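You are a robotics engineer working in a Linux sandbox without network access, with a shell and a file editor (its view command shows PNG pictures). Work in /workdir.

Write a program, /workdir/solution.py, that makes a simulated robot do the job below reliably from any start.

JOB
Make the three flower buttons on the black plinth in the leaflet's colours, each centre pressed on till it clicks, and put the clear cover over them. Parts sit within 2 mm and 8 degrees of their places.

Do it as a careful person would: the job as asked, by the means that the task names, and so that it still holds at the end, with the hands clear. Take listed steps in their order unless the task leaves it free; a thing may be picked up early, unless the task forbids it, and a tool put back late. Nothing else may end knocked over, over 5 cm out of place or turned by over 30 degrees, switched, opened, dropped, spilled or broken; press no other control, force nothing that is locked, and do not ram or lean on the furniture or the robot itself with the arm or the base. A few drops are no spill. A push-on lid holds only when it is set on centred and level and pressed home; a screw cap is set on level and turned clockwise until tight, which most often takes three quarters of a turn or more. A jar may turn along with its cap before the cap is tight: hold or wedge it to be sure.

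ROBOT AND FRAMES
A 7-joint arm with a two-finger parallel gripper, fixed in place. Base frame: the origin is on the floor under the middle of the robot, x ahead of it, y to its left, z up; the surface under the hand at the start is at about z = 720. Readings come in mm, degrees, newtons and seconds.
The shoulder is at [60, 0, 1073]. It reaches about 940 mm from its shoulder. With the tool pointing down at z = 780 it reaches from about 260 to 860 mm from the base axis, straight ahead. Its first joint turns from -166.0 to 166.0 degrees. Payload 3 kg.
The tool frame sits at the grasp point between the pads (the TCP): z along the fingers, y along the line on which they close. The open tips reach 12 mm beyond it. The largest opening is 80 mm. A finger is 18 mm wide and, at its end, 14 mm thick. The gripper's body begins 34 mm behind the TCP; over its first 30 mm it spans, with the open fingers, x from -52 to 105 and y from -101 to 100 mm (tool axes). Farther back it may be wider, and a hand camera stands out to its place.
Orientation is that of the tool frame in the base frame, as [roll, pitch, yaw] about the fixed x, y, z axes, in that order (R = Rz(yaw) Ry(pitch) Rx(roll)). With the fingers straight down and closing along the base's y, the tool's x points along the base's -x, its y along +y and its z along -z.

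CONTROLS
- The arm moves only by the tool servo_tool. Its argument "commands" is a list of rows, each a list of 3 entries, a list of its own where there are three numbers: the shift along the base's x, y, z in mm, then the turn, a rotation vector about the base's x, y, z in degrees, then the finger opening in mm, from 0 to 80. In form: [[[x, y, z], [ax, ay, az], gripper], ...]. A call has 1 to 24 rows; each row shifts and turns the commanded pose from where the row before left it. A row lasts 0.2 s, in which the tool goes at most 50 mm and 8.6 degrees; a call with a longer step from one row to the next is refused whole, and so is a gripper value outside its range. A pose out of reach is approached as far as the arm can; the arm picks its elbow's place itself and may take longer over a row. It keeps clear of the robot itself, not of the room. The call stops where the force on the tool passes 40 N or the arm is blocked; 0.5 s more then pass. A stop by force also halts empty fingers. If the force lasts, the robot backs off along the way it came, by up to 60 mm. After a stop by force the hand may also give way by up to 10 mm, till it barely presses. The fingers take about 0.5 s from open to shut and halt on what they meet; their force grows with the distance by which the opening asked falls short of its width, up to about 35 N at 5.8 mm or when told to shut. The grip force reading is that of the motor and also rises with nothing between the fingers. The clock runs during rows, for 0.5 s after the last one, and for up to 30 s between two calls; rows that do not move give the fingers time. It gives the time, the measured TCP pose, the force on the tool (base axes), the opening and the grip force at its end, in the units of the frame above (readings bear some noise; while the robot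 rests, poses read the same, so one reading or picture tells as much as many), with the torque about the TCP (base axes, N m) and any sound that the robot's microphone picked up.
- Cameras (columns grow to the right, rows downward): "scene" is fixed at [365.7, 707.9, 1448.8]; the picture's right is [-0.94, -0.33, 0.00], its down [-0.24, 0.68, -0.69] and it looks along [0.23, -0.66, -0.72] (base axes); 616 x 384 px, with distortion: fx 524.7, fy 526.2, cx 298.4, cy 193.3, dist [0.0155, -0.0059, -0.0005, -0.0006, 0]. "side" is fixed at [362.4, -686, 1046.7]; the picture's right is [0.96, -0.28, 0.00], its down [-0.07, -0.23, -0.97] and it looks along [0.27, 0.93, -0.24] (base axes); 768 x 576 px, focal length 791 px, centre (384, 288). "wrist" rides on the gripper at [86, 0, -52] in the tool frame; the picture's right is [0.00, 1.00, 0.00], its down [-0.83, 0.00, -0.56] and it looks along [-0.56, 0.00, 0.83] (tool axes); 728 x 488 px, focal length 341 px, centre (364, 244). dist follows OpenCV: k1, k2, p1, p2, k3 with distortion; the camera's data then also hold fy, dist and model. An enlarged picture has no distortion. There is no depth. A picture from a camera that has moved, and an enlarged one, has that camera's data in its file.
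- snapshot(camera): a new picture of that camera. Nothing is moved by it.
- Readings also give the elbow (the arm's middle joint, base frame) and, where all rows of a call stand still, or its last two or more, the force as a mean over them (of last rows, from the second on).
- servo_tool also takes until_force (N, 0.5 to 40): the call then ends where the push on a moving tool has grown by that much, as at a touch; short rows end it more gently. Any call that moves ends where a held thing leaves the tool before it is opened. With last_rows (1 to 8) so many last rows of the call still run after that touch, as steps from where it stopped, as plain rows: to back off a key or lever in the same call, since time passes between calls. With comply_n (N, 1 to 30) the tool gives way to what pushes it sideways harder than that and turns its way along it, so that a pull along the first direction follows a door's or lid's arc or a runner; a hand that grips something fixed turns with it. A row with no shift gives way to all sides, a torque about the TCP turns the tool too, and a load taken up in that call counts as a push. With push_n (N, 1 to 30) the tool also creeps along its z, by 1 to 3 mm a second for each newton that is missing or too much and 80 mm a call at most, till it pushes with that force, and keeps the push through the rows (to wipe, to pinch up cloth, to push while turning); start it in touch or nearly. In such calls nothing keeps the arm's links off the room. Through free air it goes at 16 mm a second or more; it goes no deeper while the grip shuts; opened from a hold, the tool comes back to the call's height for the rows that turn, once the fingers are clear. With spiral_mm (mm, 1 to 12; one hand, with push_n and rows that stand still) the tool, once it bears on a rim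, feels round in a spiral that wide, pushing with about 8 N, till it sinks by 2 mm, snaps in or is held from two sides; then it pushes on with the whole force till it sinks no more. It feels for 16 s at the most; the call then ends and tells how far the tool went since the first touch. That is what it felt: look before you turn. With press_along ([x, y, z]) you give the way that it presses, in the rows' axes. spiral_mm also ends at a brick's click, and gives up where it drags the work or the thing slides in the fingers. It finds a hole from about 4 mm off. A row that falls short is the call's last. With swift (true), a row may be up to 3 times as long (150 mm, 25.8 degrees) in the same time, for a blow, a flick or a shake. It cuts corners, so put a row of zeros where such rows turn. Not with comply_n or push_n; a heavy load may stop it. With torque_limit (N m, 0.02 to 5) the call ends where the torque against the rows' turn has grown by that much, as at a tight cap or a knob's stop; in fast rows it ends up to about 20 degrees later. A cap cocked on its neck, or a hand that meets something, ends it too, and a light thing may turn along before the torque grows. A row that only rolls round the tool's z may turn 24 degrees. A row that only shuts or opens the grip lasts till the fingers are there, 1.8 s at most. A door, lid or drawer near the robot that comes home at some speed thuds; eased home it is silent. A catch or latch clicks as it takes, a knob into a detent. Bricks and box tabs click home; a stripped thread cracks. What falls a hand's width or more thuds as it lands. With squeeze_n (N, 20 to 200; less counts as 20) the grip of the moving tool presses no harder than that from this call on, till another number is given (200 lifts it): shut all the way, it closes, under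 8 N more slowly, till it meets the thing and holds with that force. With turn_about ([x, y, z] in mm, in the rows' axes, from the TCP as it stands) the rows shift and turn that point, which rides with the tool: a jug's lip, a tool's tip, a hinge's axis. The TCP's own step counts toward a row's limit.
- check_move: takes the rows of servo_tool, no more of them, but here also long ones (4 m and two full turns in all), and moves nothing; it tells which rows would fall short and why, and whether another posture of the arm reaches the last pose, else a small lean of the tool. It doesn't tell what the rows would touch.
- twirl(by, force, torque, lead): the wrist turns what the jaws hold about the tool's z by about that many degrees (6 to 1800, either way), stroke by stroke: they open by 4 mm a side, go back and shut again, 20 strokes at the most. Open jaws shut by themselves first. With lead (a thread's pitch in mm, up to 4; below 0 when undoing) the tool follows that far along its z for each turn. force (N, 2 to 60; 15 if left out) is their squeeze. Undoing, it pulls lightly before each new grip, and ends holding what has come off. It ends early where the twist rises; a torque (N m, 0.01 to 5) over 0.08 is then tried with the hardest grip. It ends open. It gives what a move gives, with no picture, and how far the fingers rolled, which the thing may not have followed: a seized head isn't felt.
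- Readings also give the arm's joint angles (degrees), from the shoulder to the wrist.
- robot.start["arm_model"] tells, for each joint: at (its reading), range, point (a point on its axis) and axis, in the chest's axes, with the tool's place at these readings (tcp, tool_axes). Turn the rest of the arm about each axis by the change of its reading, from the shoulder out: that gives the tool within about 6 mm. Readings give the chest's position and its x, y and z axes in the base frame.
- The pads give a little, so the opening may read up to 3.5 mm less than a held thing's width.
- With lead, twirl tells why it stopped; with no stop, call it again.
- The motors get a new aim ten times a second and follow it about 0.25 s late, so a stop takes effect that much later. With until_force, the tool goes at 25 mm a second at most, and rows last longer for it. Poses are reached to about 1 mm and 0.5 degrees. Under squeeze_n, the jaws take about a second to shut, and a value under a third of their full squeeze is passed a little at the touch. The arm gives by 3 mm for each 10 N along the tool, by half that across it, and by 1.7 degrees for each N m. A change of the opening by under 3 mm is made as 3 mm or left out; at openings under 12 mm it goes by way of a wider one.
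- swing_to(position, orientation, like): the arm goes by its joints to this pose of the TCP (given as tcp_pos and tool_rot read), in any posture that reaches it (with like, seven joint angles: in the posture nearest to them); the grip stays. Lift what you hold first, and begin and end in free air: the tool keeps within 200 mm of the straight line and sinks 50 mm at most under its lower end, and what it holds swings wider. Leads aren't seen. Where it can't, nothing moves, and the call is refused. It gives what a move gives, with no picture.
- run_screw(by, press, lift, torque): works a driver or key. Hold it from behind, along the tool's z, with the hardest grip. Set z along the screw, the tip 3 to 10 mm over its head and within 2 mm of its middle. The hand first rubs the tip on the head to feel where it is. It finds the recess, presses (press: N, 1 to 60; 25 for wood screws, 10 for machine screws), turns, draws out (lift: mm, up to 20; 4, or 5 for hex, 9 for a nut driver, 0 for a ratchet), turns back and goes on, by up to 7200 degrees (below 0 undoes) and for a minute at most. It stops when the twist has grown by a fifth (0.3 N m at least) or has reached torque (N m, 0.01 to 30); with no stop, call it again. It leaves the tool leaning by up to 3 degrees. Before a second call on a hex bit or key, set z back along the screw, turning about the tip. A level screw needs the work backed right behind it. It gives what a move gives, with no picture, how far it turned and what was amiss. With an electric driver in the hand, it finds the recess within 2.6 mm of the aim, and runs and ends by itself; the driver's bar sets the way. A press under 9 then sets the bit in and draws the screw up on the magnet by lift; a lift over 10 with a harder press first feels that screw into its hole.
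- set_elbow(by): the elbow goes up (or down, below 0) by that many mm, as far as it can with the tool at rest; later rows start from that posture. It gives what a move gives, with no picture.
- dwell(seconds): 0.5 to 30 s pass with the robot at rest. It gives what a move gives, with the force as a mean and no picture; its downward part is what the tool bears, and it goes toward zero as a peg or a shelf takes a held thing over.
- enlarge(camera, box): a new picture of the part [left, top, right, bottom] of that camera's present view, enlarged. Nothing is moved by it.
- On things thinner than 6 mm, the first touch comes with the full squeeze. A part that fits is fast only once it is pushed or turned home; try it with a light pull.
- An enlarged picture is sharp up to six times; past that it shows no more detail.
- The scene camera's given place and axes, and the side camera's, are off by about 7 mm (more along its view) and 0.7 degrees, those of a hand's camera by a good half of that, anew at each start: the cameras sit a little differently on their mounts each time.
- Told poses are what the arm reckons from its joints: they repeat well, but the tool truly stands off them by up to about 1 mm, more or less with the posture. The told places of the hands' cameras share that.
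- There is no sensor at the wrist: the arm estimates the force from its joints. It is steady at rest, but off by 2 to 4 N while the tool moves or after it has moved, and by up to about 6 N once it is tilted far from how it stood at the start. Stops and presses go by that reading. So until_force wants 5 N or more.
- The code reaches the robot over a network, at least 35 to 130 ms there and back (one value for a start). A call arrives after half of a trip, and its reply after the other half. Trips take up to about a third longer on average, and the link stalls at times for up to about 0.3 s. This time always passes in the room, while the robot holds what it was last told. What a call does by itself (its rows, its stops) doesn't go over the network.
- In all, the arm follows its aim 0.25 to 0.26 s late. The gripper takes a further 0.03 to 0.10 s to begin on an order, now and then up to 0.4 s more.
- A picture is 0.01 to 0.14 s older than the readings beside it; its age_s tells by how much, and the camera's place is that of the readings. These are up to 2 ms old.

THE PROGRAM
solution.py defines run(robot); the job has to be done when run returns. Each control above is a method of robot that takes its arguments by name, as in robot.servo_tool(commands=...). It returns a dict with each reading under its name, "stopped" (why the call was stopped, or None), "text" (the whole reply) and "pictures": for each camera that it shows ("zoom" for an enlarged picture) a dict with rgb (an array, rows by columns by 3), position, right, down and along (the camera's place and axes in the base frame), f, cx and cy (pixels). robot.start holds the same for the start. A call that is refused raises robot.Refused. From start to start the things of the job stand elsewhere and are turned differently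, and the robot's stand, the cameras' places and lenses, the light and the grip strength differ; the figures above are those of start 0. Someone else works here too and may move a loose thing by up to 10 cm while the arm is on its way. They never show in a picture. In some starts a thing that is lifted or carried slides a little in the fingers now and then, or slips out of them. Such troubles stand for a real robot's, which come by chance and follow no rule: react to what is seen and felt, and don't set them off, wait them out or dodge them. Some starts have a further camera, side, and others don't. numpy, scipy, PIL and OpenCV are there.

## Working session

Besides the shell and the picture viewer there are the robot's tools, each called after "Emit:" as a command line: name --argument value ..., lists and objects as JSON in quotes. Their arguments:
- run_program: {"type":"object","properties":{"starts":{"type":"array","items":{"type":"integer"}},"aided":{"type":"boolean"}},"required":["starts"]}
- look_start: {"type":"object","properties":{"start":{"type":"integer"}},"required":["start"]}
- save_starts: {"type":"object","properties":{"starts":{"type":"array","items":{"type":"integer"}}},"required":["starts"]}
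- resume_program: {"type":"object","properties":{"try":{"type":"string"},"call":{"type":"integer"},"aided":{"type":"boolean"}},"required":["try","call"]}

Start 0 reads:
t: 0.0
tcp_pos: [511.1, -31.3, 968.4]
tool_rot: [180.0, -0.1, 180.0]
ft_force: [0.0, 0.0, 0.0]
moment: [0.0, 0.0, 0.0]
opening: 80.0
finger_force: 0.1
joint angles: [5.5, -7.7, -9.5, 144.1, -1.8, 43.6, -2.6]
elbow: [98.9, -10.0, 1396.9]
chest position: [-0.0, 0.1, 1073.0]
chest axes: [[1.0, 0.0, 0.0], [0.0, 1.0, 0.0], [0.0, 0.0, 1.0]]
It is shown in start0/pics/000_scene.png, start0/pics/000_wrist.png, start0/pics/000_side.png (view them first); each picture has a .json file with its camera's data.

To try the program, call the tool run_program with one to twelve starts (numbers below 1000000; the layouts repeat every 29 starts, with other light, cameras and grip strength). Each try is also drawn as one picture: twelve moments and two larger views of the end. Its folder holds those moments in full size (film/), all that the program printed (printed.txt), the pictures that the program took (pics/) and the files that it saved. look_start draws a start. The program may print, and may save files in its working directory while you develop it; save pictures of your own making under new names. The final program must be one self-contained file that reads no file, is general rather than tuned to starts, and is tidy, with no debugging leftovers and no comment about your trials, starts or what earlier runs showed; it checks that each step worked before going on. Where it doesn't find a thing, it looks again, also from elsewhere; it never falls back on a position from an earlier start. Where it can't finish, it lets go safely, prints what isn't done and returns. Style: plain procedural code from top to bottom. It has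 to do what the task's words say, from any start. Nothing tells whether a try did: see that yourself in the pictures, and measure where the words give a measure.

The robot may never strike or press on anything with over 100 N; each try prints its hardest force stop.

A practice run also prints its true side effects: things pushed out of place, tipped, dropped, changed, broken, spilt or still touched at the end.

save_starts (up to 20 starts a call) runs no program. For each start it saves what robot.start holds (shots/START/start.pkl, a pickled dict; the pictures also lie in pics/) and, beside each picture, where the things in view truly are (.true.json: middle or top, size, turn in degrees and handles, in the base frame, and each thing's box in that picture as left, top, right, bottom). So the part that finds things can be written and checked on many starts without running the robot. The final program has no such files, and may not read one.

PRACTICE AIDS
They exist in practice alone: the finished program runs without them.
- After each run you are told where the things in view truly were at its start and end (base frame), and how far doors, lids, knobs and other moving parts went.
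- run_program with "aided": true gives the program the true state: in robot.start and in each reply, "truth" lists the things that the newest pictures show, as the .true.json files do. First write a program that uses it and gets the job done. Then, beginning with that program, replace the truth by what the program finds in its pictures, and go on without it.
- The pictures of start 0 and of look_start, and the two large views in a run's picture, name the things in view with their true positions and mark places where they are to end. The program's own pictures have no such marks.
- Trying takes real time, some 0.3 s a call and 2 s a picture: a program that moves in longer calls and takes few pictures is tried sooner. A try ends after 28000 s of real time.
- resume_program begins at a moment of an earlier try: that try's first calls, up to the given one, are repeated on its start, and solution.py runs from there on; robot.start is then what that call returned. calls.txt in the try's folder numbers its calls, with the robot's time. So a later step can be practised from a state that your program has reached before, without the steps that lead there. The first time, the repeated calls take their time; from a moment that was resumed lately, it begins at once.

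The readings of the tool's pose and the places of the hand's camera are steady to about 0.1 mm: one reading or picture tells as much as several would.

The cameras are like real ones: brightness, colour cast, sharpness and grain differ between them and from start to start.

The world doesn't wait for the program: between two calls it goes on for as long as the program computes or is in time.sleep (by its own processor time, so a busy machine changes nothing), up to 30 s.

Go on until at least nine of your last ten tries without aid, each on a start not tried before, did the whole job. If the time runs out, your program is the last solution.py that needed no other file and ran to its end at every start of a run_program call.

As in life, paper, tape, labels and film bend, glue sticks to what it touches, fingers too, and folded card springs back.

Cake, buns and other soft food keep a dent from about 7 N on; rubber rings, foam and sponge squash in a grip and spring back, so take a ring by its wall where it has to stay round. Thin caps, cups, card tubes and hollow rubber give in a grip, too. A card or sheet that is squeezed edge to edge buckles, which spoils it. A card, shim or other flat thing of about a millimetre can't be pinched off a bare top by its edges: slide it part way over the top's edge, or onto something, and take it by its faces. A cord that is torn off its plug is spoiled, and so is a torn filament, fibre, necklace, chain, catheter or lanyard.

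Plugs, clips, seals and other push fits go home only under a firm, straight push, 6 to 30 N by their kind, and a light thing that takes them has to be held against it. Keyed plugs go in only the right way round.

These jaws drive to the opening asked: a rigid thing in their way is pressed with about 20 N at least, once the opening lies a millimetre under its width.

```bash
cd /workdir; ls -laR . | head -50; cat start0/pics/*.json; nproc; free -g; python3 -V
```

```text
.:
total 16
drwxr-xr-x  4 agent agent 4096 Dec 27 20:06 .
drwxr-xr-x 22 root  root  4096 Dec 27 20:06 ..
drwxr-xr-x  2 agent agent 4096 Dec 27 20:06 pics
drwxr-xr-x  3 agent agent 4096 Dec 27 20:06 start0

./pics:
total 8
drwxr-xr-x 2 agent agent 4096 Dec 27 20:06 .
drwxr-xr-x 4 agent agent 4096 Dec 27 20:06 ..

./start0:
total 12
drwxr-xr-x 3 agent agent 4096 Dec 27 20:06 .
drwxr-xr-x 4 agent agent 4096 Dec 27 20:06 ..
drwxr-xr-x 2 agent agent 4096 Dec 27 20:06 pics

./start0/pics:
total 1352
drwxr-xr-x 2 agent agent   4096 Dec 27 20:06 .
drwxr-xr-x 3 agent agent   4096 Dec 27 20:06 ..
-rw-r--r-- 1 agent agent    277 Jan  1  1970 000_scene.json
-rw-r--r-- 1 agent agent 372528 Jan  1  1970 000_scene.png
-rw-r--r-- 1 agent agent    197 Jan  1  1970 000_side.json
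-rw-r--r-- 1 agent agent 526252 Jan  1  1970 000_side.png
-rw-r--r-- 1 agent agent    194 Jan  1  1970 000_wrist.json
-rw-r--r-- 1 agent agent 460358 Jan  1  1970 000_wrist.png
{"position": [365.7, 707.9, 1448.8], "right": [-0.9448, -0.3276, 0.0], "down": [-0.2359, 0.6805, -0.6937], "along": [0.2272, -0.6555, -0.7202], "f": 524.7, "cx": 298.4, "cy": 193.3, "fy": 526.2, "dist": [0.0155, -0.0059, -0.0005, -0.0006, 0], "model": "radial", "age_s": 0.087}{"position": [362.4, -686.0, 1046.7], "right": [0.9614, -0.2753, 0.0], "down": [-0.0662, -0.2313, -0.9706], "along": [0.2672, 0.9331, -0.2406], "f": 791.3, "cx": 384.0, "cy": 288.0, "age_s": 0.103}{"position": [424.3, -31.5, 1021.1], "right": [-0.0003, 1.0, 0.0007], "down": [0.8273, -0.0001, 0.5617], "along": [0.5617, 0.0008, -0.8273], "f": 340.9, "cx": 364.0, "cy": 244.0, "age_s": 0.099}2
               total        used        free      shared  buff/cache   available
Mem:               3           0           3           0           0           3
Swap:              0           0           0
Python 3.13.15
```

View /workdir/start0/pics/000_scene.png

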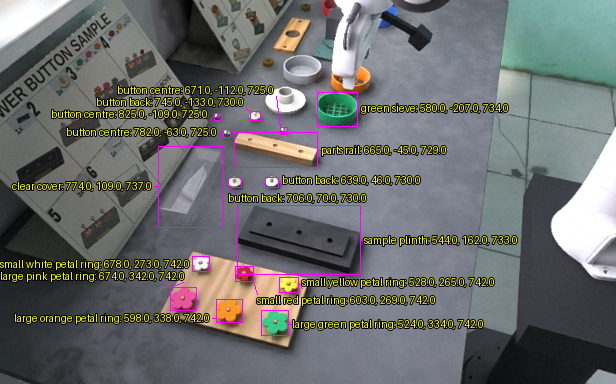

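View /workdir/start0/pics/000_wrist.png

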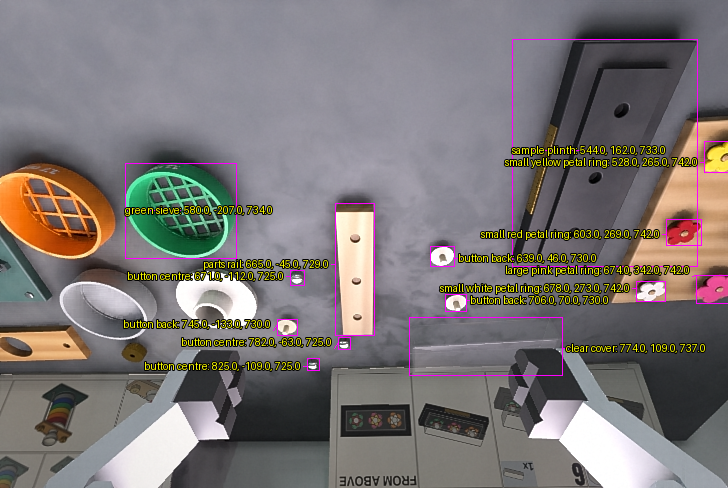

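View /workdir/start0/pics/000_side.png

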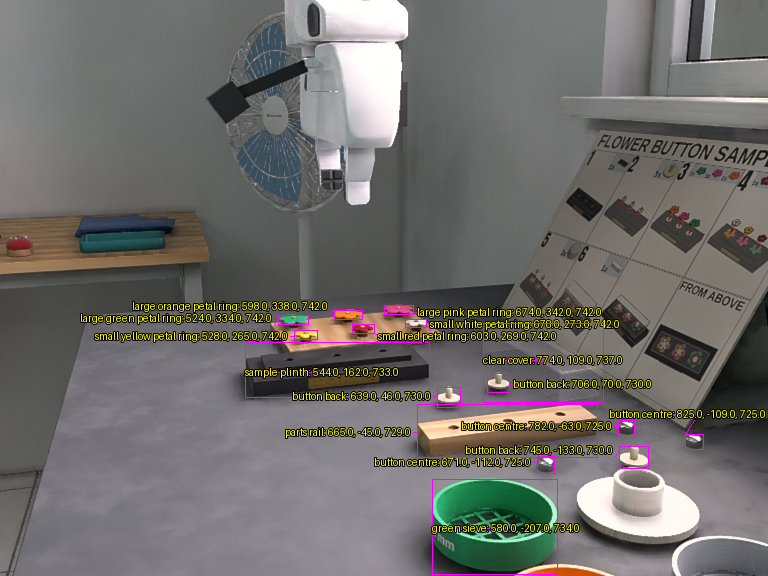

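Emit:
save_starts --starts '[0,1,2,3,4,5,6,7,8,9,10,11,12,13,14,15,16,17,18,19]'

```text
shots/0: start.pkl, pics/000_scene.true.json, pics/000_wrist.true.json, pics/000_side.true.json
shots/1: start.pkl, pics/000_scene.true.json, pics/000_wrist.true.json, pics/000_side.true.json
shots/2: start.pkl, pics/000_scene.true.json, pics/000_wrist.true.json, pics/000_side.true.json
shots/3: start.pkl, pics/000_scene.true.json, pics/000_wrist.true.json, pics/000_side.true.json
shots/4: start.pkl, pics/000_scene.true.json, pics/000_wrist.true.json, pics/000_side.true.json
shots/5: start.pkl, pics/000_scene.true.json, pics/000_wrist.true.json, pics/000_side.true.json
shots/6: start.pkl, pics/000_scene.true.json, pics/000_wrist.true.json, pics/000_side.true.json
shots/7: start.pkl, pics/000_scene.true.json, pics/000_wrist.true.json, pics/000_side.true.json
shots/8: start.pkl, pics/000_scene.true.json, pics/000_wrist.true.json, pics/000_side.true.json
shots/9: start.pkl, pics/000_scene.true.json, pics/000_wrist.true.json, pics/000_side.true.json
shots/10: start.pkl, pics/000_scene.true.json, pics/000_wrist.true.json, pics/000_side.true.json
shots/11: start.pkl, pics/000_scene.true.json, pics/000_wrist.true.json, pics/000_side.true.json
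shots/12: start.pkl, pics/000_scene.true.json, pics/000_wrist.true.json, pics/000_side.true.json
shots/13: start.pkl, pics/000_scene.true.json, pics/000_wrist.true.json, pics/000_side.true.json
shots/14: start.pkl, pics/000_scene.true.json, pics/000_wrist.true.json, pics/000_side.true.json
shots/15: start.pkl, pics/000_scene.true.json, pics/000_wrist.true.json, pics/000_side.true.json
shots/16: start.pkl, pics/000_scene.true.json, pics/000_wrist.true.json, pics/000_side.true.json
shots/17: start.pkl, pics/000_scene.true.json, pics/000_wrist.true.json, pics/000_side.true.json
shots/18: start.pkl, pics/000_scene.true.json, pics/000_wrist.true.json, pics/000_side.true.json
shots/19: start.pkl, pics/000_scene.true.json, pics/000_wrist.true.json, pics/000_side.true.json
```

```bash
cd /workdir; ls -R shots | head -40; cat shots/0/pics/*true.json | head -300
```

```text
shots:
0
1
10
11
12
13
14
15
16
17
18
19
2
3
4
5
6
7
8
9

shots/0:
pics
start.pkl

shots/0/pics:
000_scene.json
000_scene.png
000_scene.true.json
000_side.json
000_side.png
000_side.true.json
000_wrist.json
000_wrist.png
000_wrist.true.json

shots/1:
pics
start.pkl
{"time_s": 0.0, "things": [{"name": "sample plinth", "centre": [544.0, 162.0, 733.0], "size": [200.0, 80.0, 27.0], "yaw": 0.0, "tilt": 0, "foot_top_z": [720.0, 747.0], "box": [237, 205, 360, 274]}, {"name": "button back", "centre": [706.0, 70.0, 730.0], "size": [24.0, 24.0, 20.0], "yaw": -160.0, "tilt": 0, "foot_top_z": [720.0, 740.0], "box": [228, 177, 241, 187]}, {"name": "large orange petal ring", "centre": [598.0, 338.0, 742.0], "size": [40.0, 41.0, 3.0], "yaw": -87.0, "tilt": 0, "foot_top_z": [741.0, 744.0], "box": [216, 299, 242, 322]}, {"name": "small white petal ring", "centre": [678.0, 273.0, 742.0], "size": [28.0, 29.0, 3.0], "yaw": -56.0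, "tilt": 0, "foot_top_z": [741.0, 744.0], "box": [192, 256, 209, 271]}, {"name": "button back", "centre": [639.0, 46.0, 730.0], "size": [24.0, 24.0, 20.0], "yaw": 107.0, "tilt": 0, "foot_top_z": [720.0, 740.0], "box": [265, 177, 278, 187]}, {"name": "large pink petal ring", "centre": [674.0, 342.0, 742.0], "size": [40.0, 41.0, 3.0], "yaw": -70.0, "tilt": 0, "foot_top_z": [741.0, 744.0], "box": [170, 287, 196, 310]}, {"name": "small yellow petal ring", "centre": [528.0, 265.0, 742.0], "size": [28.0, 29.0, 3.0], "yaw": -39.0, "tilt": 0, "foot_top_z": [741.0, 744.0], "box": [279, 277, 298, 292]}, {"name": "button back", "centre": [745.0, -133.0, 730.0], "size": [24.0, 24.0, 20.0], "yaw": -66.0, "tilt": 0, "foot_top_z": [720.0, 740.0], "box": [250, 111, 260, 120]}, {"name": "large green petal ring", "centre": [524.0, 334.0, 742.0], "size": [40.0, 41.0, 3.0], "yaw": -53.0, "tilt": 0, "foot_top_z": [741.0, 744.0], "box": [261, 310, 288, 335]}, {"name": "small red petal ring", "centre": [603.0, 269.0, 742.0], "size": [28.0, 29.0, 3.0], "yaw": -22.0, "tilt": 0, "foot_top_z": [741.0, 744.0], "box": [235, 266, 253, 281]}, {"name": "clear cover", "centre": [774.0, 109.0, 737.0], "size": [175.0, 57.0, 34.0], "yaw": -86.0, "tilt": 0, "foot_top_z": [720.0, 754.0], "box": [158, 146, 223, 227]}, {"name": "button centre", "centre": [782.0, -63.0, 725.0], "size": [15.0, 15.0, 10.0], "yaw": -152.0, "tilt": 0, "foot_top_z": [720.0, 730.0], "box": [223, 129, 230, 137]}, {"name": "button centre", "centre": [671.0, -112.0, 725.0], "size": [15.0, 15.0, 10.0], "yaw": -86.0, "tilt": 0, "foot_top_z": [720.0, 730.0], "box": [280, 127, 287, 134]}, {"name": "button centre", "centre": [825.0, -109.0, 725.0], "size": [15.0, 15.0, 10.0], "yaw": -112.0, "tilt": 0, "foot_top_z": [720.0, 730.0], "box": [214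, 113, 221, 120]}, {"name": "parts rail", "centre": [665.0, -45.0, 729.0], "size": [170.0, 36.0, 18.0], "yaw": 0.0, "tilt": 0, "foot_top_z": [720.0, 738.0], "box": [234, 132, 317, 167]}, {"name": "green sieve", "centre": [580.0, -207.0, 734.0], "size": [90.0, 90.0, 28.0], "yaw": -81.0, "tilt": 0, "foot_top_z": [720.0, 748.0], "box": [317, 92, 357, 126]}]}{"time_s": 0.0, "things": [{"name": "sample plinth", "centre": [544.0, 162.0, 733.0], "size": [200.0, 80.0, 27.0], "yaw": 0.0, "tilt": 0, "foot_top_z": [720.0, 747.0], "box": [245, 342, 429, 397]}, {"name": "button back", "centre": [706.0, 70.0, 730.0], "size": [24.0, 24.0, 20.0], "yaw": -160.0, "tilt": 0, "foot_top_z": [720.0, 740.0], "box": [487, 373, 509, 392]}, {"name": "large orange petal ring", "centre": [598.0, 338.0, 742.0], "size": [40.0, 41.0, 3.0], "yaw": -87.0, "tilt": 0, "foot_top_z": [741.0, 744.0], "box": [334, 310, 362, 319]}, {"name": "small white petal ring", "centre": [678.0, 273.0, 742.0], "size": [28.0, 29.0, 3.0], "yaw": -56.0, "tilt": 0, "foot_top_z": [741.0, 744.0], "box": [405, 319, 426, 327]}, {"name": "button back", "centre": [639.0, 46.0, 730.0], "size": [24.0, 24.0, 20.0], "yaw": 107.0, "tilt": 0, "foot_top_z": [720.0, 740.0], "box": [437, 387, 460, 407]}, {"name": "large pink petal ring", "centre": [674.0, 342.0, 742.0], "size": [40.0, 41.0, 3.0], "yaw": -70.0, "tilt": 0, "foot_top_z": [741.0, 744.0], "box": [384, 305, 413, 314]}, {"name": "small yellow petal ring", "centre": [528.0, 265.0, 742.0], "size": [28.0, 29.0, 3.0], "yaw": -39.0, "tilt": 0, "foot_top_z": [741.0, 744.0], "box": [294, 330, 317, 339]}, {"name": "button back", "centre": [745.0, -133.0, 730.0], "size": [24.0, 24.0, 20.0], "yaw": -66.0, "tilt": 0, "foot_top_z": [720.0, 740.0], "box": [619, 446, 648, 468]}, {"name": "large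 green petal ring", "centre": [524.0, 334.0, 742.0], "size": [40.0, 41.0, 3.0], "yaw": -53.0, "tilt": 0, "foot_top_z": [741.0, 744.0], "box": [278, 315, 308, 324]}, {"name": "small red petal ring", "centre": [603.0, 269.0, 742.0], "size": [28.0, 29.0, 3.0], "yaw": -22.0, "tilt": 0, "foot_top_z": [741.0, 744.0], "box": [352, 324, 374, 333]}, {"name": "clear cover", "centre": [774.0, 109.0, 737.0], "size": [175.0, 57.0, 34.0], "yaw": -86.0, "tilt": 0, "foot_top_z": [720.0, 754.0], "box": [483, 323, 603, 402]}, {"name": "button centre", "centre": [782.0, -63.0, 725.0], "size": [15.0, 15.0, 10.0], "yaw": -152.0, "tilt": 0, "foot_top_z": [720.0, 730.0], "box": [618, 420, 634, 435]}, {"name": "button centre", "centre": [671.0, -112.0, 725.0], "size": [15.0, 15.0, 10.0], "yaw": -86.0, "tilt": 0, "foot_top_z": [720.0, 730.0], "box": [537, 456, 554, 473]}, {"name": "button centre", "centre": [825.0, -109.0, 725.0], "size": [15.0, 15.0, 10.0], "yaw": -112.0, "tilt": 0, "foot_top_z": [720.0, 730.0], "box": [685, 434, 703, 449]}, {"name": "parts rail", "centre": [665.0, -45.0, 729.0], "size": [170.0, 36.0, 18.0], "yaw": 0.0, "tilt": 0, "foot_top_z": [720.0, 738.0], "box": [417, 404, 597, 457]}, {"name": "green sieve", "centre": [580.0, -207.0, 734.0], "size": [90.0, 90.0, 28.0], "yaw": -81.0, "tilt": 0, "foot_top_z": [720.0, 748.0], "box": [432, 479, 557, 574]}]}{"time_s": 0.0, "things": [{"name": "sample plinth", "centre": [544.0, 162.0, 733.0], "size": [200.0, 80.0, 27.0], "yaw": 0.0, "tilt": 0, "foot_top_z": [720.0, 747.0], "box": [512, 39, 697, 266]}, {"name": "button back", "centre": [706.0, 70.0, 730.0], "size": [24.0, 24.0, 20.0], "yaw": -160.0, "tilt": 0, "foot_top_z": [720.0, 740.0], "box": [445, 294, 466, 311]}, {"name": "large orange petal ring", "centre": [598.0, 338.0,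 742.0], "size": [40.0, 41.0, 3.0], "yaw": -87.0, "tilt": 0, "foot_top_z": [741.0, 744.0]}, {"name": "small white petal ring", "centre": [678.0, 273.0, 742.0], "size": [28.0, 29.0, 3.0], "yaw": -56.0, "tilt": 0, "foot_top_z": [741.0, 744.0], "box": [636, 281, 665, 301]}, {"name": "button back", "centre": [639.0, 46.0, 730.0], "size": [24.0, 24.0, 20.0], "yaw": 107.0, "tilt": 0, "foot_top_z": [720.0, 740.0], "box": [430, 246, 454, 266]}, {"name": "large pink petal ring", "centre": [674.0, 342.0, 742.0], "size": [40.0, 41.0, 3.0], "yaw": -70.0, "tilt": 0, "foot_top_z": [741.0, 744.0], "box": [696, 275, 728, 303]}, {"name": "small yellow petal ring", "centre": [528.0, 265.0, 742.0], "size": [28.0, 29.0, 3.0], "yaw": -39.0, "tilt": 0, "foot_top_z": [741.0, 744.0], "box": [704, 141, 728, 172]}, {"name": "button back", "centre": [745.0, -133.0, 730.0], "size": [24.0, 24.0, 20.0], "yaw": -66.0, "tilt": 0, "foot_top_z": [720.0, 740.0], "box": [277, 319, 297, 335]}, {"name": "large green petal ring", "centre": [524.0, 334.0, 742.0], "size": [40.0, 41.0, 3.0], "yaw": -53.0, "tilt": 0, "foot_top_z": [741.0, 744.0]}, {"name": "small red petal ring", "centre": [603.0, 269.0, 742.0], "size": [28.0, 29.0, 3.0], "yaw": -22.0, "tilt": 0, "foot_top_z": [741.0, 744.0], "box": [666, 219, 701, 245]}, {"name": "clear cover", "centre": [774.0, 109.0, 737.0], "size": [175.0, 57.0, 34.0], "yaw": -86.0, "tilt": 0, "foot_top_z": [720.0, 754.0], "box": [409, 317, 562, 375]}, {"name": "button centre", "centre": [782.0, -63.0, 725.0], "size": [15.0, 15.0, 10.0], "yaw": -152.0, "tilt": 0, "foot_top_z": [720.0, 730.0], "box": [338, 337, 350, 349]}, {"name": "button centre", "centre": [671.0, -112.0, 725.0], "size": [15.0, 15.0, 10.0], "yaw": -86.0, "tilt": 0, "foot_top_z": [720.0, 730.0], "box": [290,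 270, 304, 285]}, {"name": "button centre", "centre": [825.0, -109.0, 725.0], "size": [15.0, 15.0, 10.0], "yaw": -112.0, "tilt": 0, "foot_top_z": [720.0, 730.0], "box": [307, 358, 319, 370]}, {"name": "parts rail", "centre": [665.0, -45.0, 729.0], "size": [170.0, 36.0, 18.0], "yaw": 0.0, "tilt": 0, "foot_top_z": [720.0, 738.0], "box": [335, 203, 374, 335]}, {"name": "green sieve", "centre": [580.0, -207.0, 734.0], "size": [90.0, 90.0, 28.0], "yaw": -81.0, "tilt": 0, "foot_top_z": [720.0, 748.0], "box": [125, 163, 236, 258]}]}
```

Emit:
save_starts --starts '[20,21,22,23,24,25,26,27,28,29,30,31,32,33,34,35,36,37,38,39]'

```text
shots/20: start.pkl, pics/000_scene.true.json, pics/000_wrist.true.json, pics/000_side.true.json
shots/21: start.pkl, pics/000_scene.true.json, pics/000_wrist.true.json, pics/000_side.true.json
shots/22: start.pkl, pics/000_scene.true.json, pics/000_wrist.true.json, pics/000_side.true.json
shots/23: start.pkl, pics/000_scene.true.json, pics/000_wrist.true.json, pics/000_side.true.json
shots/24: start.pkl, pics/000_scene.true.json, pics/000_wrist.true.json, pics/000_side.true.json
shots/25: start.pkl, pics/000_scene.true.json, pics/000_wrist.true.json, pics/000_side.true.json
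shots/26: start.pkl, pics/000_scene.true.json, pics/000_wrist.true.json, pics/000_side.true.json
shots/27: start.pkl, pics/000_scene.true.json, pics/000_wrist.true.json, pics/000_side.true.json
shots/28: start.pkl, pics/000_scene.true.json, pics/000_wrist.true.json, pics/000_side.true.json
shots/29: start.pkl, pics/000_scene.true.json, pics/000_wrist.true.json, pics/000_side.true.json
shots/30: start.pkl, pics/000_scene.true.json, pics/000_wrist.true.json, pics/000_side.true.json
shots/31: start.pkl, pics/000_scene.true.json, pics/000_wrist.true.json, pics/000_side.true.json
shots/32: start.pkl, pics/000_scene.true.json, pics/000_wrist.true.json, pics/000_side.true.json
shots/33: start.pkl, pics/000_scene.true.json, pics/000_wrist.true.json, pics/000_side.true.json
shots/34: start.pkl, pics/000_scene.true.json, pics/000_wrist.true.json, pics/000_side.true.json
shots/35: start.pkl, pics/000_scene.true.json, pics/000_wrist.true.json, pics/000_side.true.json
shots/36: start.pkl, pics/000_scene.true.json, pics/000_wrist.true.json, pics/000_side.true.json
shots/37: start.pkl, pics/000_scene.true.json, pics/000_wrist.true.json, pics/000_side.true.json
shots/38: start.pkl, pics/000_scene.true.json, pics/000_wrist.true.json, pics/000_side.true.json
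shots/39: start.pkl, pics/000_scene.true.json, pics/000_wrist.true.json, pics/000_side.true.json
```

```bash
cd /workdir; mkdir -p dev; cat > dev/summ.py <<'E'
import pickle, json, glob, sys, numpy as np
for s in range(40):
    try: st=pickle.load(open(f'shots/{s}/start.pkl','rb'))
    except Exception as e: print(s,e); continue
    if s==0:
        for k,v in st.items():
            if k!='pictures': print(k, v)
    T={}
    for f in glob.glob(f'shots/{s}/pics/*.true.json'):
        for t in json.load(open(f))['things']:
            T[(t['name'],tuple(t['centre']))]=t
    print('==',s,st['tcp_pos'],st['tool_rot'],list(st['pictures']), st['pictures']['scene']['position'])
    for k in sorted(T):
        t=T[k]; print('   ',t['name'],t['centre'],t['size'],t['yaw'],t['tilt'],t['foot_top_z'], {a:b for a,b in t.items() if a not in('name','centre','size','yaw','tilt','foot_top_z','box')} or '')
E
python3 dev/summ.py | head -130
```

```text
stopped None
text t: 0.0
tcp_pos: [511.1, -31.3, 968.4]
tool_rot: [180.0, -0.1, 180.0]
ft_force: [0.0, 0.0, 0.0]
moment: [0.0, 0.0, 0.0]
opening: 80.0
finger_force: 0.1
joint angles: [5.5, -7.7, -9.5, 144.1, -1.8, 43.6, -2.6]
elbow: [98.9, -10.0, 1396.9]
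chest position: [-0.0, 0.1, 1073.0]
chest axes: [[1.0, 0.0, 0.0], [0.0, 1.0, 0.0], [0.0, 0.0, 1.0]]
t 0.0
tcp_pos [511.1, -31.3, 968.4]
tool_rot [180.0, -0.1, 180.0]
ft_force [0.0, 0.0, 0.0]
moment [0.0, 0.0, 0.0]
opening 80.0
finger_force 0.1
joint angles [5.5, -7.7, -9.5, 144.1, -1.8, 43.6, -2.6]
elbow [98.9, -10.0, 1396.9]
chest position [-0.0, 0.1, 1073.0]
chest axes [[1.0, 0.0, 0.0], [0.0, 1.0, 0.0], [0.0, 0.0, 1.0]]
arm_model {'at': [5.49, -7.69, -9.51, 144.06, -1.84, 43.59, -2.62], 'range': [[-164.0, 164.0], [-99.0, 99.0], [-164.0, 164.0], [6.0, 174.0], [-164.0, 164.0], [-33.0, 179.0], [-209.0, 119.0]], 'point': [[60.0, 0.0, 0.0], [60.0, 0.0, 0.0], [17.9, -4.0, 313.2], [99.5, -9.9, 324.0], [423.3, -27.3, 102.5], [423.3, -27.3, 102.5], [511.1, -31.3, -4.6]], 'axis': [[0.0, 0.0, 1.0], [-0.0956, 0.9954, 0.0], [-0.1332, -0.0128, 0.991], [0.0687, 0.9974, 0.0221], [0.6882, -0.0313, -0.7249], [0.0455, 0.999, 0.0], [-0.0009, 0.0001, -1.0]], 'slides': [False, False, False, False, False, False, False], 'tcp': [511.1, -31.3, -104.6], 'tool_axes': [[-1.0, -0.0001, 0.0009], [-0.0001, 1.0, 0.0001], [-0.0009, 0.0001, -1.0]]}
== 0 [511.1, -31.3, 968.4] [180.0, -0.1, 180.0] ['scene', 'wrist', 'side'] [ 365.7  707.9 1448.8]
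    button back [639.0, 46.0, 730.0] [24.0, 24.0, 20.0] 107.0 0 [720.0, 740.0] 
    button back [706.0, 70.0, 730.0] [24.0, 24.0, 20.0] -160.0 0 [720.0, 740.0] 
    button back [745.0, -133.0, 730.0] [24.0, 24.0, 20.0] -66.0 0 [720.0, 740.0] 
    button centre [671.0, -112.0, 725.0] [15.0, 15.0, 10.0] -86.0 0 [720.0, 730.0] 
    button centre [782.0, -63.0, 725.0] [15.0, 15.0, 10.0] -152.0 0 [720.0, 730.0] 
    button centre [825.0, -109.0, 725.0] [15.0, 15.0, 10.0] -112.0 0 [720.0, 730.0] 
    clear cover [774.0, 109.0, 737.0] [175.0, 57.0, 34.0] -86.0 0 [720.0, 754.0] 
    green sieve [580.0, -207.0, 734.0] [90.0, 90.0, 28.0] -81.0 0 [720.0, 748.0] 
    large green petal ring [524.0, 334.0, 742.0] [40.0, 41.0, 3.0] -53.0 0 [741.0, 744.0] 
    large orange petal ring [598.0, 338.0, 742.0] [40.0, 41.0, 3.0] -87.0 0 [741.0, 744.0] 
    large pink petal ring [674.0, 342.0, 742.0] [40.0, 41.0, 3.0] -70.0 0 [741.0, 744.0] 
    parts rail [665.0, -45.0, 729.0] [170.0, 36.0, 18.0] 0.0 0 [720.0, 738.0] 
    sample plinth [544.0, 162.0, 733.0] [200.0, 80.0, 27.0] 0.0 0 [720.0, 747.0] 
    small red petal ring [603.0, 269.0, 742.0] [28.0, 29.0, 3.0] -22.0 0 [741.0, 744.0] 
    small white petal ring [678.0, 273.0, 742.0] [28.0, 29.0, 3.0] -56.0 0 [741.0, 744.0] 
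    small yellow petal ring [528.0, 265.0, 742.0] [28.0, 29.0, 3.0] -39.0 0 [741.0, 744.0] 
== 1 [410.5, -199.8, 1004.5] [180.0, 0.0, -180.0] ['scene', 'wrist', 'side'] [ 425.    26.1 1717.4]
    button back [591.0, -87.0, 730.0] [24.0, 24.0, 20.0] -117.0 0 [720.0, 740.0] 
    button back [802.0, -150.0, 730.0] [24.0, 24.0, 20.0] 88.0 0 [720.0, 740.0] 
    button back [804.0, -44.0, 730.0] [24.0, 24.0, 20.0] -98.0 0 [720.0, 740.0] 
    button centre [466.0, 47.0, 725.0] [15.0, 15.0, 10.0] -14.0 0 [720.0, 730.0] 
    button centre [507.0, -43.0, 725.0] [15.0, 15.0, 10.0] -105.0 0 [720.0, 730.0] 
    button centre [771.0, -133.0, 725.0] [15.0, 15.0, 10.0] 82.0 0 [720.0, 730.0] 
    clear cover [774.0, 116.0, 737.0] [175.0, 57.0, 34.0] -79.0 0 [720.0, 754.0] 
    green sieve [580.0, -207.0, 734.0] [90.0, 90.0, 28.0] -81.0 0 [720.0, 748.0] 
    large green petal ring [524.0, 340.0, 742.0] [40.0, 41.0, 3.0] -28.0 0 [741.0, 744.0] 
    large orange petal ring [589.0, 375.0, 742.0] [40.0, 41.0, 3.0] -62.0 0 [741.0, 744.0] 
    large pink petal ring [656.0, 411.0, 742.0] [40.0, 41.0, 3.0] -45.0 0 [741.0, 744.0] 
    orange sieve [580.0, -327.0, 734.0] [90.0, 90.0, 28.0] -96.0 0 [720.0, 748.0] 
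    sample plinth [588.0, 104.0, 733.0] [200.0, 80.0, 27.0] 120.0 0 [720.0, 747.0] 
    small red petal ring [623.0, 315.0, 742.0] [28.0, 29.0, 3.0] 3.0 0 [741.0, 744.0] 
    small white petal ring [689.0, 350.0, 742.0] [28.0, 29.0, 3.0] -31.0 0 [741.0, 744.0] 
    small yellow petal ring [557.0, 279.0, 742.0] [28.0, 29.0, 3.0] -14.0 0 [741.0, 744.0] 
== 2 [381.4, 300.0, 1003.3] [179.9, 0.0, 180.0] ['scene', 'wrist', 'side'] [ 494.8   60.5 1673.7]
    button back [561.0, -46.0, 730.0] [24.0, 24.0, 20.0] 47.0 0 [720.0, 740.0] 
    button back [765.0, 238.0, 730.0] [24.0, 24.0, 20.0] 143.0 0 [720.0, 740.0] 
    button back [805.0, 0.0, 730.0] [24.0, 24.0, 20.0] 38.0 0 [720.0, 740.0] 
    button centre [719.0, 216.0, 725.0] [15.0, 15.0, 10.0] 105.0 0 [720.0, 730.0] 
    button centre [824.0, 200.0, 725.0] [15.0, 15.0, 10.0] -25.0 0 [720.0, 730.0] 
    button centre [863.0, 42.0, 725.0] [15.0, 15.0, 10.0] -18.0 0 [720.0, 730.0] 
    clear cover [583.0, 148.0, 737.0] [175.0, 57.0, 34.0] -93.0 0 [720.0, 754.0] 
    large green petal ring [640.0, 389.0, 742.0] [40.0, 41.0, 3.0] -34.0 0 [741.0, 744.0] 
    large orange petal ring [709.0, 417.0, 742.0] [40.0, 41.0, 3.0] -68.0 0 [741.0, 744.0] 
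    large pink petal ring [778.0, 445.0, 742.0] [40.0, 41.0, 3.0] -51.0 0 [741.0, 744.0] 
    peg board [721.0, 387.0, 733.0] [125.0, 205.0, 26.0] -68.0 0 [720.0, 746.0] 
    sample plinth [761.0, 124.0, 733.0] [200.0, 80.0, 27.0] -4.0 0 [720.0, 747.0] 
    small red petal ring [735.0, 353.0, 742.0] [28.0, 29.0, 3.0] -3.0 0 [741.0, 744.0] 
    small white petal ring [805.0, 381.0, 742.0] [28.0, 29.0, 3.0] -37.0 0 [741.0, 744.0] 
    small yellow petal ring [666.0, 325.0, 742.0] [28.0, 29.0, 3.0] -20.0 0 [741.0, 744.0] 
== 3 [472.0, -112.5, 1003.3] [180.0, 0.0, 179.9] ['scene', 'wrist', 'side'] [ 350.9  239.2 1624.4]
    button back [591.0, -21.0, 730.0] [24.0, 24.0, 20.0] -40.0 0 [720.0, 740.0] 
    button back [595.0, 30.0, 730.0] [24.0, 24.0, 20.0] -75.0 0 [720.0, 740.0] 
    button back [697.0, -130.0, 730.0] [24.0, 24.0, 20.0] 171.0 38 [713.0, 746.0] 
    button centre [474.0, 92.0, 725.0] [15.0, 15.0, 10.0] 80.0 0 [720.0, 730.0] 
    button centre [550.0, 34.0, 725.0] [15.0, 15.0, 10.0] 68.0 0 [720.0, 730.0] 
    button centre [694.0, -112.0, 725.0] [15.0, 15.0, 10.0] -66.0 0 [720.0, 730.0] 
    clear cover [806.0, 85.0, 737.0] [175.0, 57.0, 34.0] -95.0 0 [720.0, 754.0] 
    green sieve [630.0, -207.0, 734.0] [90.0, 90.0, 28.0] -81.0 0 [720.0, 748.0] 
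    large green petal ring [641.0, 318.0, 742.0] [40.0, 41.0, 3.0] -53.0 0 [741.0, 744.0] 
    large orange petal ring [715.0, 322.0, 742.0] [40.0, 41.0, 3.0] -87.0 0 [741.0, 744.0] 
    large pink petal ring [790.0, 326.0, 742.0] [40.0, 41.0, 3.0] -70.0 0 [741.0, 744.0] 
    parts rail [715.0, -45.0, 729.0] [170.0, 36.0, 18.0] 0.0 0 [720.0, 738.0] 
    sample plinth [698.0, 102.0, 733.0] [200.0, 80.0, 27.0] -91.0 0 [720.0, 747.0] 
    small red petal ring [720.0, 253.0, 742.0] [28.0, 29.0, 3.0] -22.0 0 [741.0, 744.0] 
    small white petal ring [794.0, 257.0, 742.0] [28.0, 29.0, 3.0] -56.0 0 [741.0, 744.0] 
    small yellow petal ring [645.0, 248.0, 742.0] [28.0, 29.0, 3.0] -39.0 0 [741.0, 744.0] 
== 4 [481.8, -120.6, 965.1] [180.0, 0.0, -179.9] ['scene', 'wrist', 'side'] [ 519.7 -216.9 1630.5]
    button back [587.0, 125.0, 730.0] [24.0, 24.0, 20.0] 115.0 0 [720.0, 740.0] 
    button back [713.0, -188.0, 730.0] [24.0, 24.0, 20.0] -48.0 0 [720.0, 740.0] 
    button back [823.0, -170.0, 730.0] [24.0, 24.0, 20.0] 102.0 0 [720.0, 740.0] 
    button centre [549.0, 19.0, 725.0] [15.0, 15.0, 10.0] 176.0 0 [720.0, 730.0] 
    button centre [617.0, -79.0, 725.0] [15.0, 15.0, 10.0] -157.0 0 [720.0, 730.0] 
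    button centre [760.0, 38.0, 725.0] [15.0, 15.0, 10.0] 160.0 0 [720.0, 730.0] 
    clear cover [820.0, 10.0, 737.0] [175.0, 57.0, 34.0] -92.0 0 [720.0, 754.0] 
    green sieve [630.0, -307.0, 734.0] [90.0, 90.0, 28.0] -81.0 0 [720.0, 748.0] 
    large green petal ring [659.0, 222.0, 742.0] [40.0, 41.0, 3.0] -54.0 0 [741.0, 744.0] 
    large orange petal ring [733.0, 225.0, 742.0] [40.0, 41.0, 3.0] -88.0 0 [741.0, 744.0] 
    large pink petal ring [808.0, 228.0, 742.0] [40.0, 41.0, 3.0] -71.0 0 [741.0, 744.0] 
    parts rail [715.0, -145.0, 729.0] [170.0, 36.0, 18.0] 0.0 0 [720.0, 738.0] 
    sample plinth [695.0, 10.0, 733.0] [200.0, 80.0, 27.0] -90.0 0 [720.0, 747.0] 
    small red petal ring [736.0, 156.0, 742.0] [28.0, 29.0, 3.0] -23.0 0 [741.0, 744.0] 
    small white petal ring [811.0, 158.0, 742.0] [28.0, 29.0, 3.0] -57.0 0 [741.0, 744.0] 
    small yellow petal ring [661.0, 153.0, 742.0] [28.0, 29.0, 3.0] -40.0 0 [741.0, 744.0] 
== 5 [316.7, 361.4, 973.4] [-180.0, 0.0, 180.0] ['scene', 'wrist', 'side'] [ 419.2 -522.3 1413.6]
    button back [579.0, 186.0, 730.0] [24.0, 24.0, 20.0] 88.0 0 [720.0, 740.0] 
    button back [606.0, 92.0, 730.0] [24.0, 24.0, 20.0] 8.0 0 [720.0, 740.0] 
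    button back [626.0, -23.0, 730.0] [24.0, 24.0, 20.0] 57.0 0 [720.0, 740.0] 
    button centre [595.0, -85.0, 725.0] [15.0, 15.0, 10.0] 112.0 0 [720.0, 730.0] 
    button centre [619.0, -141.0, 725.0] [15.0, 15.0, 10.0] 138.0 0 [720.0, 730.0] 
    button centre [765.0, -139.0, 725.0] [15.0, 15.0, 10.0] 140.0 0 [720.0, 730.0] 
    clear cover [817.0, 32.0, 737.0] [175.0, 57.0, 34.0] -92.0 0 [720.0, 754.0] 
    large green petal ring [576.0, 327.0, 742.0] [40.0, 41.0, 3.0] -57.0 0 [741.0, 744.0] 
    large orange petal ring [650.0, 326.0, 742.0] [40.0, 41.0, 3.0] -91.0 0 [741.0, 744.0] 
    large pink petal ring [726.0, 325.0, 742.0] [40.0, 41.0, 3.0] -74.0 0 [741.0, 744.0] 
    peg board [650.0, 293.0, 733.0] [125.0, 205.0, 26.0] -91.0 0 [720.0, 746.0] 
    sample plinth [699.0, 56.0, 733.0] [200.0, 80.0, 27.0] -91.0 0 [720.0, 747.0] 
    small red petal ring [650.0, 257.0, 742.0] [28.0, 29.0, 3.0] -26.0 0 [741.0, 744.0] 
    small white petal ring [725.0, 256.0, 742.0] [28.0, 29.0, 3.0] -60.0 0 [741.0, 744.0] 
    small yellow petal ring [575.0, 258.0, 742.0] [28.0, 29.0, 3.0] -43.0 0 [741.0, 744.0] 
== 6 [-174.0, 367.0, 1074.2] [179.9, 0.0, 179.9] ['scene', 'wrist', 'side'] [ 327.1  440.7 1732.9]
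    button back [333.0, 580.0, 730.0] [24.0, 24.0, 20.0] -17.0 0 [720.0, 740.0] 
    button back [408.0, 776.0, 730.0] [24.0, 24.0, 20.0] -165.0 0 [720.0, 740.0] 
    button back [443.0, 573.0, 730.0] [24.0, 24.0, 20.0] 77.0 0 [720.0, 740.0] 
    button centre [282.0, 558.0, 725.0] [15.0, 15.0, 10.0] -145.0 0 [720.0, 730.0] 
    button centre [283.0, 451.0, 725.0] [15.0, 15.0, 10.0] -37.0 0 [720.0, 730.0] Traceback (most recent call last):
  File "/workdir/dev/summ.py", line 14, in <module>
    t=T[k]; print('   ',t['name'],t['centre'],t['size'],t['yaw'],t['tilt'],t['foot_top_z'], {a:b for a,b in t.items() if a not in('name','centre','size','yaw','tilt','foot_top_z','box')} or '')
            ~~~~~^^^^^^^^^^^^^^^^^^^^^^^^^^^^^^^^^^^^^^^^^^^^^^^^^^^^^^^^^^^^^^^^^^^^^^^^^^^^^^^^^^^^^^^^^^^^^^^^^^^^^^^^^^^^^^^^^^^^^^^^^^^^^^^^^^^^^^^^^^^^^^^^^^^^^^^^^^^^^^^^^^^^^^^^^^^^^^^^
BrokenPipeError: [Errno 32] Broken pipe
```

```bash
cd /workdir; cat > dev/summ2.py <<'E'
import pickle, json, glob, sys, numpy as np
for s in range(40):
    st=pickle.load(open(f'shots/{s}/start.pkl','rb'))
    T={}
    for f in glob.glob(f'shots/{s}/pics/*.true.json'):
        for t in json.load(open(f))['things']:
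            T[(t['name'],tuple(t['centre']))]=t
    def g(n): return ' '.join('(%d,%d,y%d%s)'%(t['centre'][0],t['centre'][1],t['yaw'],',T%d'%t['tilt'] if t['tilt'] else '') for k,t in sorted(T.items()) if n in t['name'])
    print(s,'tcp',[int(v) for v in st['tcp_pos']],len(st['pictures']),'PL',g('plinth'),'CV',g('cover'),'B',g('back'),'C',g('centre'),'or',g('orange petal'),'n',sum('petal' in k[0] for k in T), set(t['foot_top_z'][0] for t in T.values() if 'plinth' in t['name']))
E
python3 dev/summ2.py
cat > dev/mont.py <<'E'
import sys, pickle, numpy as np, cv2
cam=sys.argv[1]; a,b=int(sys.argv[2]),int(sys.argv[3])
ims=[]
for s in range(a,b):
    st=pickle.load(open(f'shots/{s}/start.pkl','rb'))
    im=st['pictures'][cam]['rgb'][:,:,::-1].copy()
    im=cv2.resize(im,(616,384)) if cam=='scene' else cv2.resize(im,(616,int(616*im.shape[0]/im.shape[1])))
    cv2.putText(im,str(s),(5,25),0,0.9,(0,255,255),2)
    ims.append(im)
while len(ims)%3: ims.append(np.zeros_like(ims[0]))
cv2.imwrite('dev/m.png',np.vstack([np.hstack(ims[i:i+3]) for i in range(0,len(ims),3)]))
E
python3 dev/mont.py scene 0 12
```

```text
0 tcp [511, -31, 968] 3 PL (544,162,y0) CV (774,109,y-86) B (639,46,y107) (706,70,y-160) (745,-133,y-66) C (671,-112,y-86) (782,-63,y-152) (825,-109,y-112) or (598,338,y-87) n 6 {720.0}
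1 tcp [410, -199, 1004] 3 PL (588,104,y120) CV (774,116,y-79) B (591,-87,y-117) (802,-150,y88) (804,-44,y-98) C (466,47,y-14) (507,-43,y-105) (771,-133,y82) or (589,375,y-62) n 6 {720.0}
2 tcp [381, 300, 1003] 3 PL (761,124,y-4) CV (583,148,y-93) B (561,-46,y47) (765,238,y143) (805,0,y38) C (719,216,y105) (824,200,y-25) (863,42,y-18) or (709,417,y-68) n 6 {720.0}
3 tcp [472, -112, 1003] 3 PL (698,102,y-91) CV (806,85,y-95) B (591,-21,y-40) (595,30,y-75) (697,-130,y171,T38) C (474,92,y80) (550,34,y68) (694,-112,y-66) or (715,322,y-87) n 6 {720.0}
4 tcp [481, -120, 965] 3 PL (695,10,y-90) CV (820,10,y-92) B (587,125,y115) (713,-188,y-48) (823,-170,y102) C (549,19,y176) (617,-79,y-157) (760,38,y160) or (733,225,y-88) n 6 {720.0}
5 tcp [316, 361, 973] 3 PL (699,56,y-91) CV (817,32,y-92) B (579,186,y88) (606,92,y8) (626,-23,y57) C (595,-85,y112) (619,-141,y138) (765,-139,y140) or (650,326,y-91) n 6 {720.0}
6 tcp [-174, 367, 1074] 3 PL (198,572,y89) CV (202,773,y5) B (333,580,y-17) (408,776,y-165) (443,573,y77) C (282,558,y-145) (283,451,y-37) (350,678,y15) or (-32,650,y24) n 6 {720.0}
7 tcp [541, 20, 975] 3 PL (558,225,y29) CV (736,181,y-89) B (550,93,y61) (733,-21,y75) (815,94,y168) C (682,11,y135) (785,45,y-7) (801,-23,y96) or (668,471,y-105) n 6 {720.0}
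8 tcp [351, 146, 1065] 3 PL (723,123,y89) CV (838,137,y-109) B (610,-58,y-49) (633,130,y175) (649,45,y-76) C (536,-109,y136) (852,9,y12) (918,-41,y3) or (717,367,y-99) n 6 {720.0}
9 tcp [212, 432, 1038] 3 PL (510,114,y170) CV (777,167,y-90) B (530,-41,y-30) (595,-91,y-7) (760,-118,y-95) C (664,52,y-150) (715,7,y146) (806,-16,y19) or (555,360,y-53) n 6 {720.0}
10 tcp [186, 352, 977] 3 PL (634,115,y-96) CV (761,152,y-77) B (511,13,y143) (732,-82,y-83) (807,0,y0) C (549,158,y136) (710,13,y129) (816,-147,y70) or (575,373,y-77) n 6 {720.0}
11 tcp [437, 208, 1008] 3 PL (467,-66,y90) CV (771,7,y-93) B (523,-206,y104) (647,14,y65,T38) (682,-170,y-17) C (653,-23,y-97) (658,-69,y131) (779,-209,y-63) or (607,188,y-128) n 6 {720.0}
12 tcp [405, 385, 974] 3 PL (652,124,y-86) CV (765,112,y-97) B (527,-23,y-112) (576,101,y71) (798,-12,y161) C (497,122,y-173) (506,18,y-169) (736,-99,y137) or (653,388,y-91) n 6 {720.0}
13 tcp [546, 42, 1049] 3 PL (723,69,y-88) CV (854,96,y-73) B (642,202,y130) (767,-167,y-138) (894,-100,y-88) C (600,-154,y48) (614,-14,y-135) (852,-41,y-73) or (741,333,y-89) n 6 {720.0}
14 tcp [482, 55, 1036] 3 PL (548,114,y3) CV (852,107,y-90) B (581,16,y133) (658,-53,y89) (729,53,y-14) C (697,-75,y164) (739,166,y-179) (796,90,y145) or (706,363,y-128) n 6 {720.0}
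15 tcp [424, 103, 985] 3 PL (709,-8,y-93) CV (540,-29,y-77) B (809,-193,y-170) (840,18,y-171) (856,-102,y114) C (466,-102,y-65) (549,-181,y-46) (628,-194,y-65) or (734,237,y-83) n 6 {720.0}
16 tcp [365, 391, 969] 3 PL (676,74,y-95) CV (798,90,y-108) B (596,12,y173) (648,-136,y-114) (825,-225,y-102) C (650,-179,y-102) (810,-153,y-136) (845,-73,y-50) or (706,314,y-102) n 6 {720.0}
17 tcp [405, 271, 994] 3 PL (580,144,y44) CV (746,231,y-91) B (635,-38,y-121) (782,32,y141) (797,-108,y-18) C (408,62,y-53) (537,-61,y174) (709,-39,y-39) or (585,395,y-106) n 6 {720.0}
18 tcp [320, 408, 1020] 3 PL (624,68,y-177) CV (870,24,y-90) B (775,67,y-34) (901,-160,y118) (909,-108,y62) C (736,-18,y-115) (749,-89,y22) (800,-61,y81) or (725,225,y-89) n 6 {720.0}
19 tcp [417, 248, 998] 3 PL (524,186,y177) CV (770,210,y-92) B (511,270,y58) (513,34,y47) (554,99,y-156) C (672,150,y79) (705,-10,y165) (807,20,y147) or (595,470,y-111) n 6 {720.0}
20 tcp [508, -90, 1031] 3 PL (583,53,y-178) CV (765,83,y-85) B (632,-26,y116) (773,-74,y-170) (787,-178,y-41) C (547,-18,y-66) (598,-18,y-125) (807,-62,y-13) or (673,320,y-110) n 6 {720.0}
21 tcp [507, 27, 1027] 3 PL (586,225,y173) CV (760,131,y-90) B (525,314,y-139) (706,-77,y165) (778,-31,y21) C (526,-52,y123) (600,100,y-47) (695,100,y29) or (677,421,y-88) n 6 {720.0}
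22 tcp [524, 62, 973] 3 PL (705,39,y90) CV (798,80,y-90) B (563,210,y-160) (610,-158,y9) (805,-147,y-67) C (550,-63,y152) (576,11,y48) (850,-99,y-138) or (741,328,y-102) n 6 {720.0}
23 tcp [468, 202, 1071] 3 PL (552,-1,y173) CV (780,27,y-88) B (584,-159,y-177) (635,-126,y-172) (765,-138,y33) C (541,102,y-130) (702,133,y73) (704,9,y100) or (634,320,y-78) n 6 {720.0}
24 tcp [438, -43, 1004] 3 PL (704,219,y-92) CV (825,284,y-96) B (552,66,y136) (618,210,y-19) (807,0,y-144) C (546,24,y148) (627,306,y174) (785,148,y179) or (649,463,y-87) n 6 {720.0}
25 tcp [391, 335, 985] 3 PL (677,105,y-87) CV (790,99,y-82) B (525,-19,y145) (605,-94,y-115) (722,-119,y-10) C (587,53,y87) (676,-119,y13) (801,-182,y-34) or (680,377,y-61) n 6 {720.0}
26 tcp [406, -126, 984] 3 PL (664,45,y6) CV (862,178,y-97) B (746,-90,y50) (791,144,y-88) (918,-27,y-1) C (623,-74,y-28) (739,182,y49) (853,6,y129) or (696,367,y-103) n 6 {720.0}
27 tcp [387, -90, 1026] 3 PL (558,16,y15) CV (760,30,y-99) B (522,-150,y-179) (538,-105,y-57) (765,-159,y-172) C (484,-125,y36) (704,-177,y41) (795,-180,y84) or (649,307,y-120) n 6 {720.0}
28 tcp [441, 94, 997] 3 PL (559,115,y-75) CV (775,88,y-98) B (572,-99,y-50) (651,-104,y101) (699,157,y-135) C (442,-94,y52) (654,148,y-157) (684,59,y42) or (602,368,y-105) n 6 {720.0}
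29 tcp [534, 27, 1019] 3 PL (544,162,y0) CV (774,108,y-86) B (639,46,y107) (706,70,y-160) (745,-133,y-66) C (671,-112,y-86) (782,-64,y-152) (825,-109,y-112) or (599,338,y-87) n 6 {720.0}
30 tcp [381, 355, 1041] 3 PL (588,104,y120) CV (774,116,y-79) B (591,-87,y-117) (802,-150,y88) (804,-44,y-98) C (466,47,y-14) (507,-43,y-105) (771,-133,y82) or (589,375,y-62) n 6 {720.0}
31 tcp [496, -65, 1058] 3 PL (761,124,y-4) CV (583,148,y-93) B (561,-46,y47) (765,238,y143) (805,-1,y38) C (719,215,y105) (824,199,y-25) (863,42,y-18) or (709,417,y-68) n 6 {720.0}
32 tcp [466, -132, 1042] 3 PL (698,102,y-91) CV (806,85,y-95) B (591,-21,y-40) (595,30,y-74) (697,-130,y171,T38) C (474,92,y80) (550,34,y68) (694,-112,y-66) or (715,322,y-87) n 6 {720.0}
33 tcp [465, 44, 1018] 3 PL (695,10,y-90) CV (820,10,y-92) B (587,125,y115) (713,-188,y-48) (823,-170,y102) C (549,19,y176) (617,-79,y-157) (760,38,y160) or (733,225,y-88) n 6 {720.0}
34 tcp [440, -202, 991] 3 PL (699,56,y-91) CV (817,32,y-92) B (579,186,y88) (606,92,y8) (626,-23,y57) C (595,-84,y112) (619,-141,y138) (765,-139,y140) or (650,326,y-91) n 6 {720.0}
35 tcp [55, 480, 1044] 3 PL (198,572,y89) CV (202,773,y5) B (333,580,y-17) (408,776,y-165) (443,573,y77) C (282,558,y-145) (283,451,y-37) (350,678,y15) or (-32,650,y24) n 6 {720.0}
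36 tcp [379, 366, 1009] 3 PL (558,225,y29) CV (736,181,y-89) B (550,93,y61) (733,-21,y75) (815,94,y168) C (682,11,y135) (785,45,y-7) (801,-23,y96) or (668,471,y-105) n 6 {720.0}
37 tcp [440, -202, 966] 3 PL (723,123,y89) CV (838,137,y-109) B (610,-58,y-49) (633,130,y175) (649,45,y-76) C (536,-109,y136) (852,9,y12) (918,-41,y3) or (717,367,y-99) n 6 {720.0}
38 tcp [407, -213, 1018] 3 PL (510,114,y170) CV (777,167,y-90) B (530,-41,y-30) (595,-91,y-7) (760,-118,y-95) C (664,53,y-150) (715,7,y147) (806,-15,y19) or (555,360,y-53) n 6 {720.0}
39 tcp [431, 334, 1063] 3 PL (634,115,y-96) CV (761,152,y-77) B (511,13,y143) (732,-82,y-83) (807,0,y0) C (549,158,y136) (710,13,y129) (816,-147,y70) or (575,373,y-77) n 6 {720.0}
```

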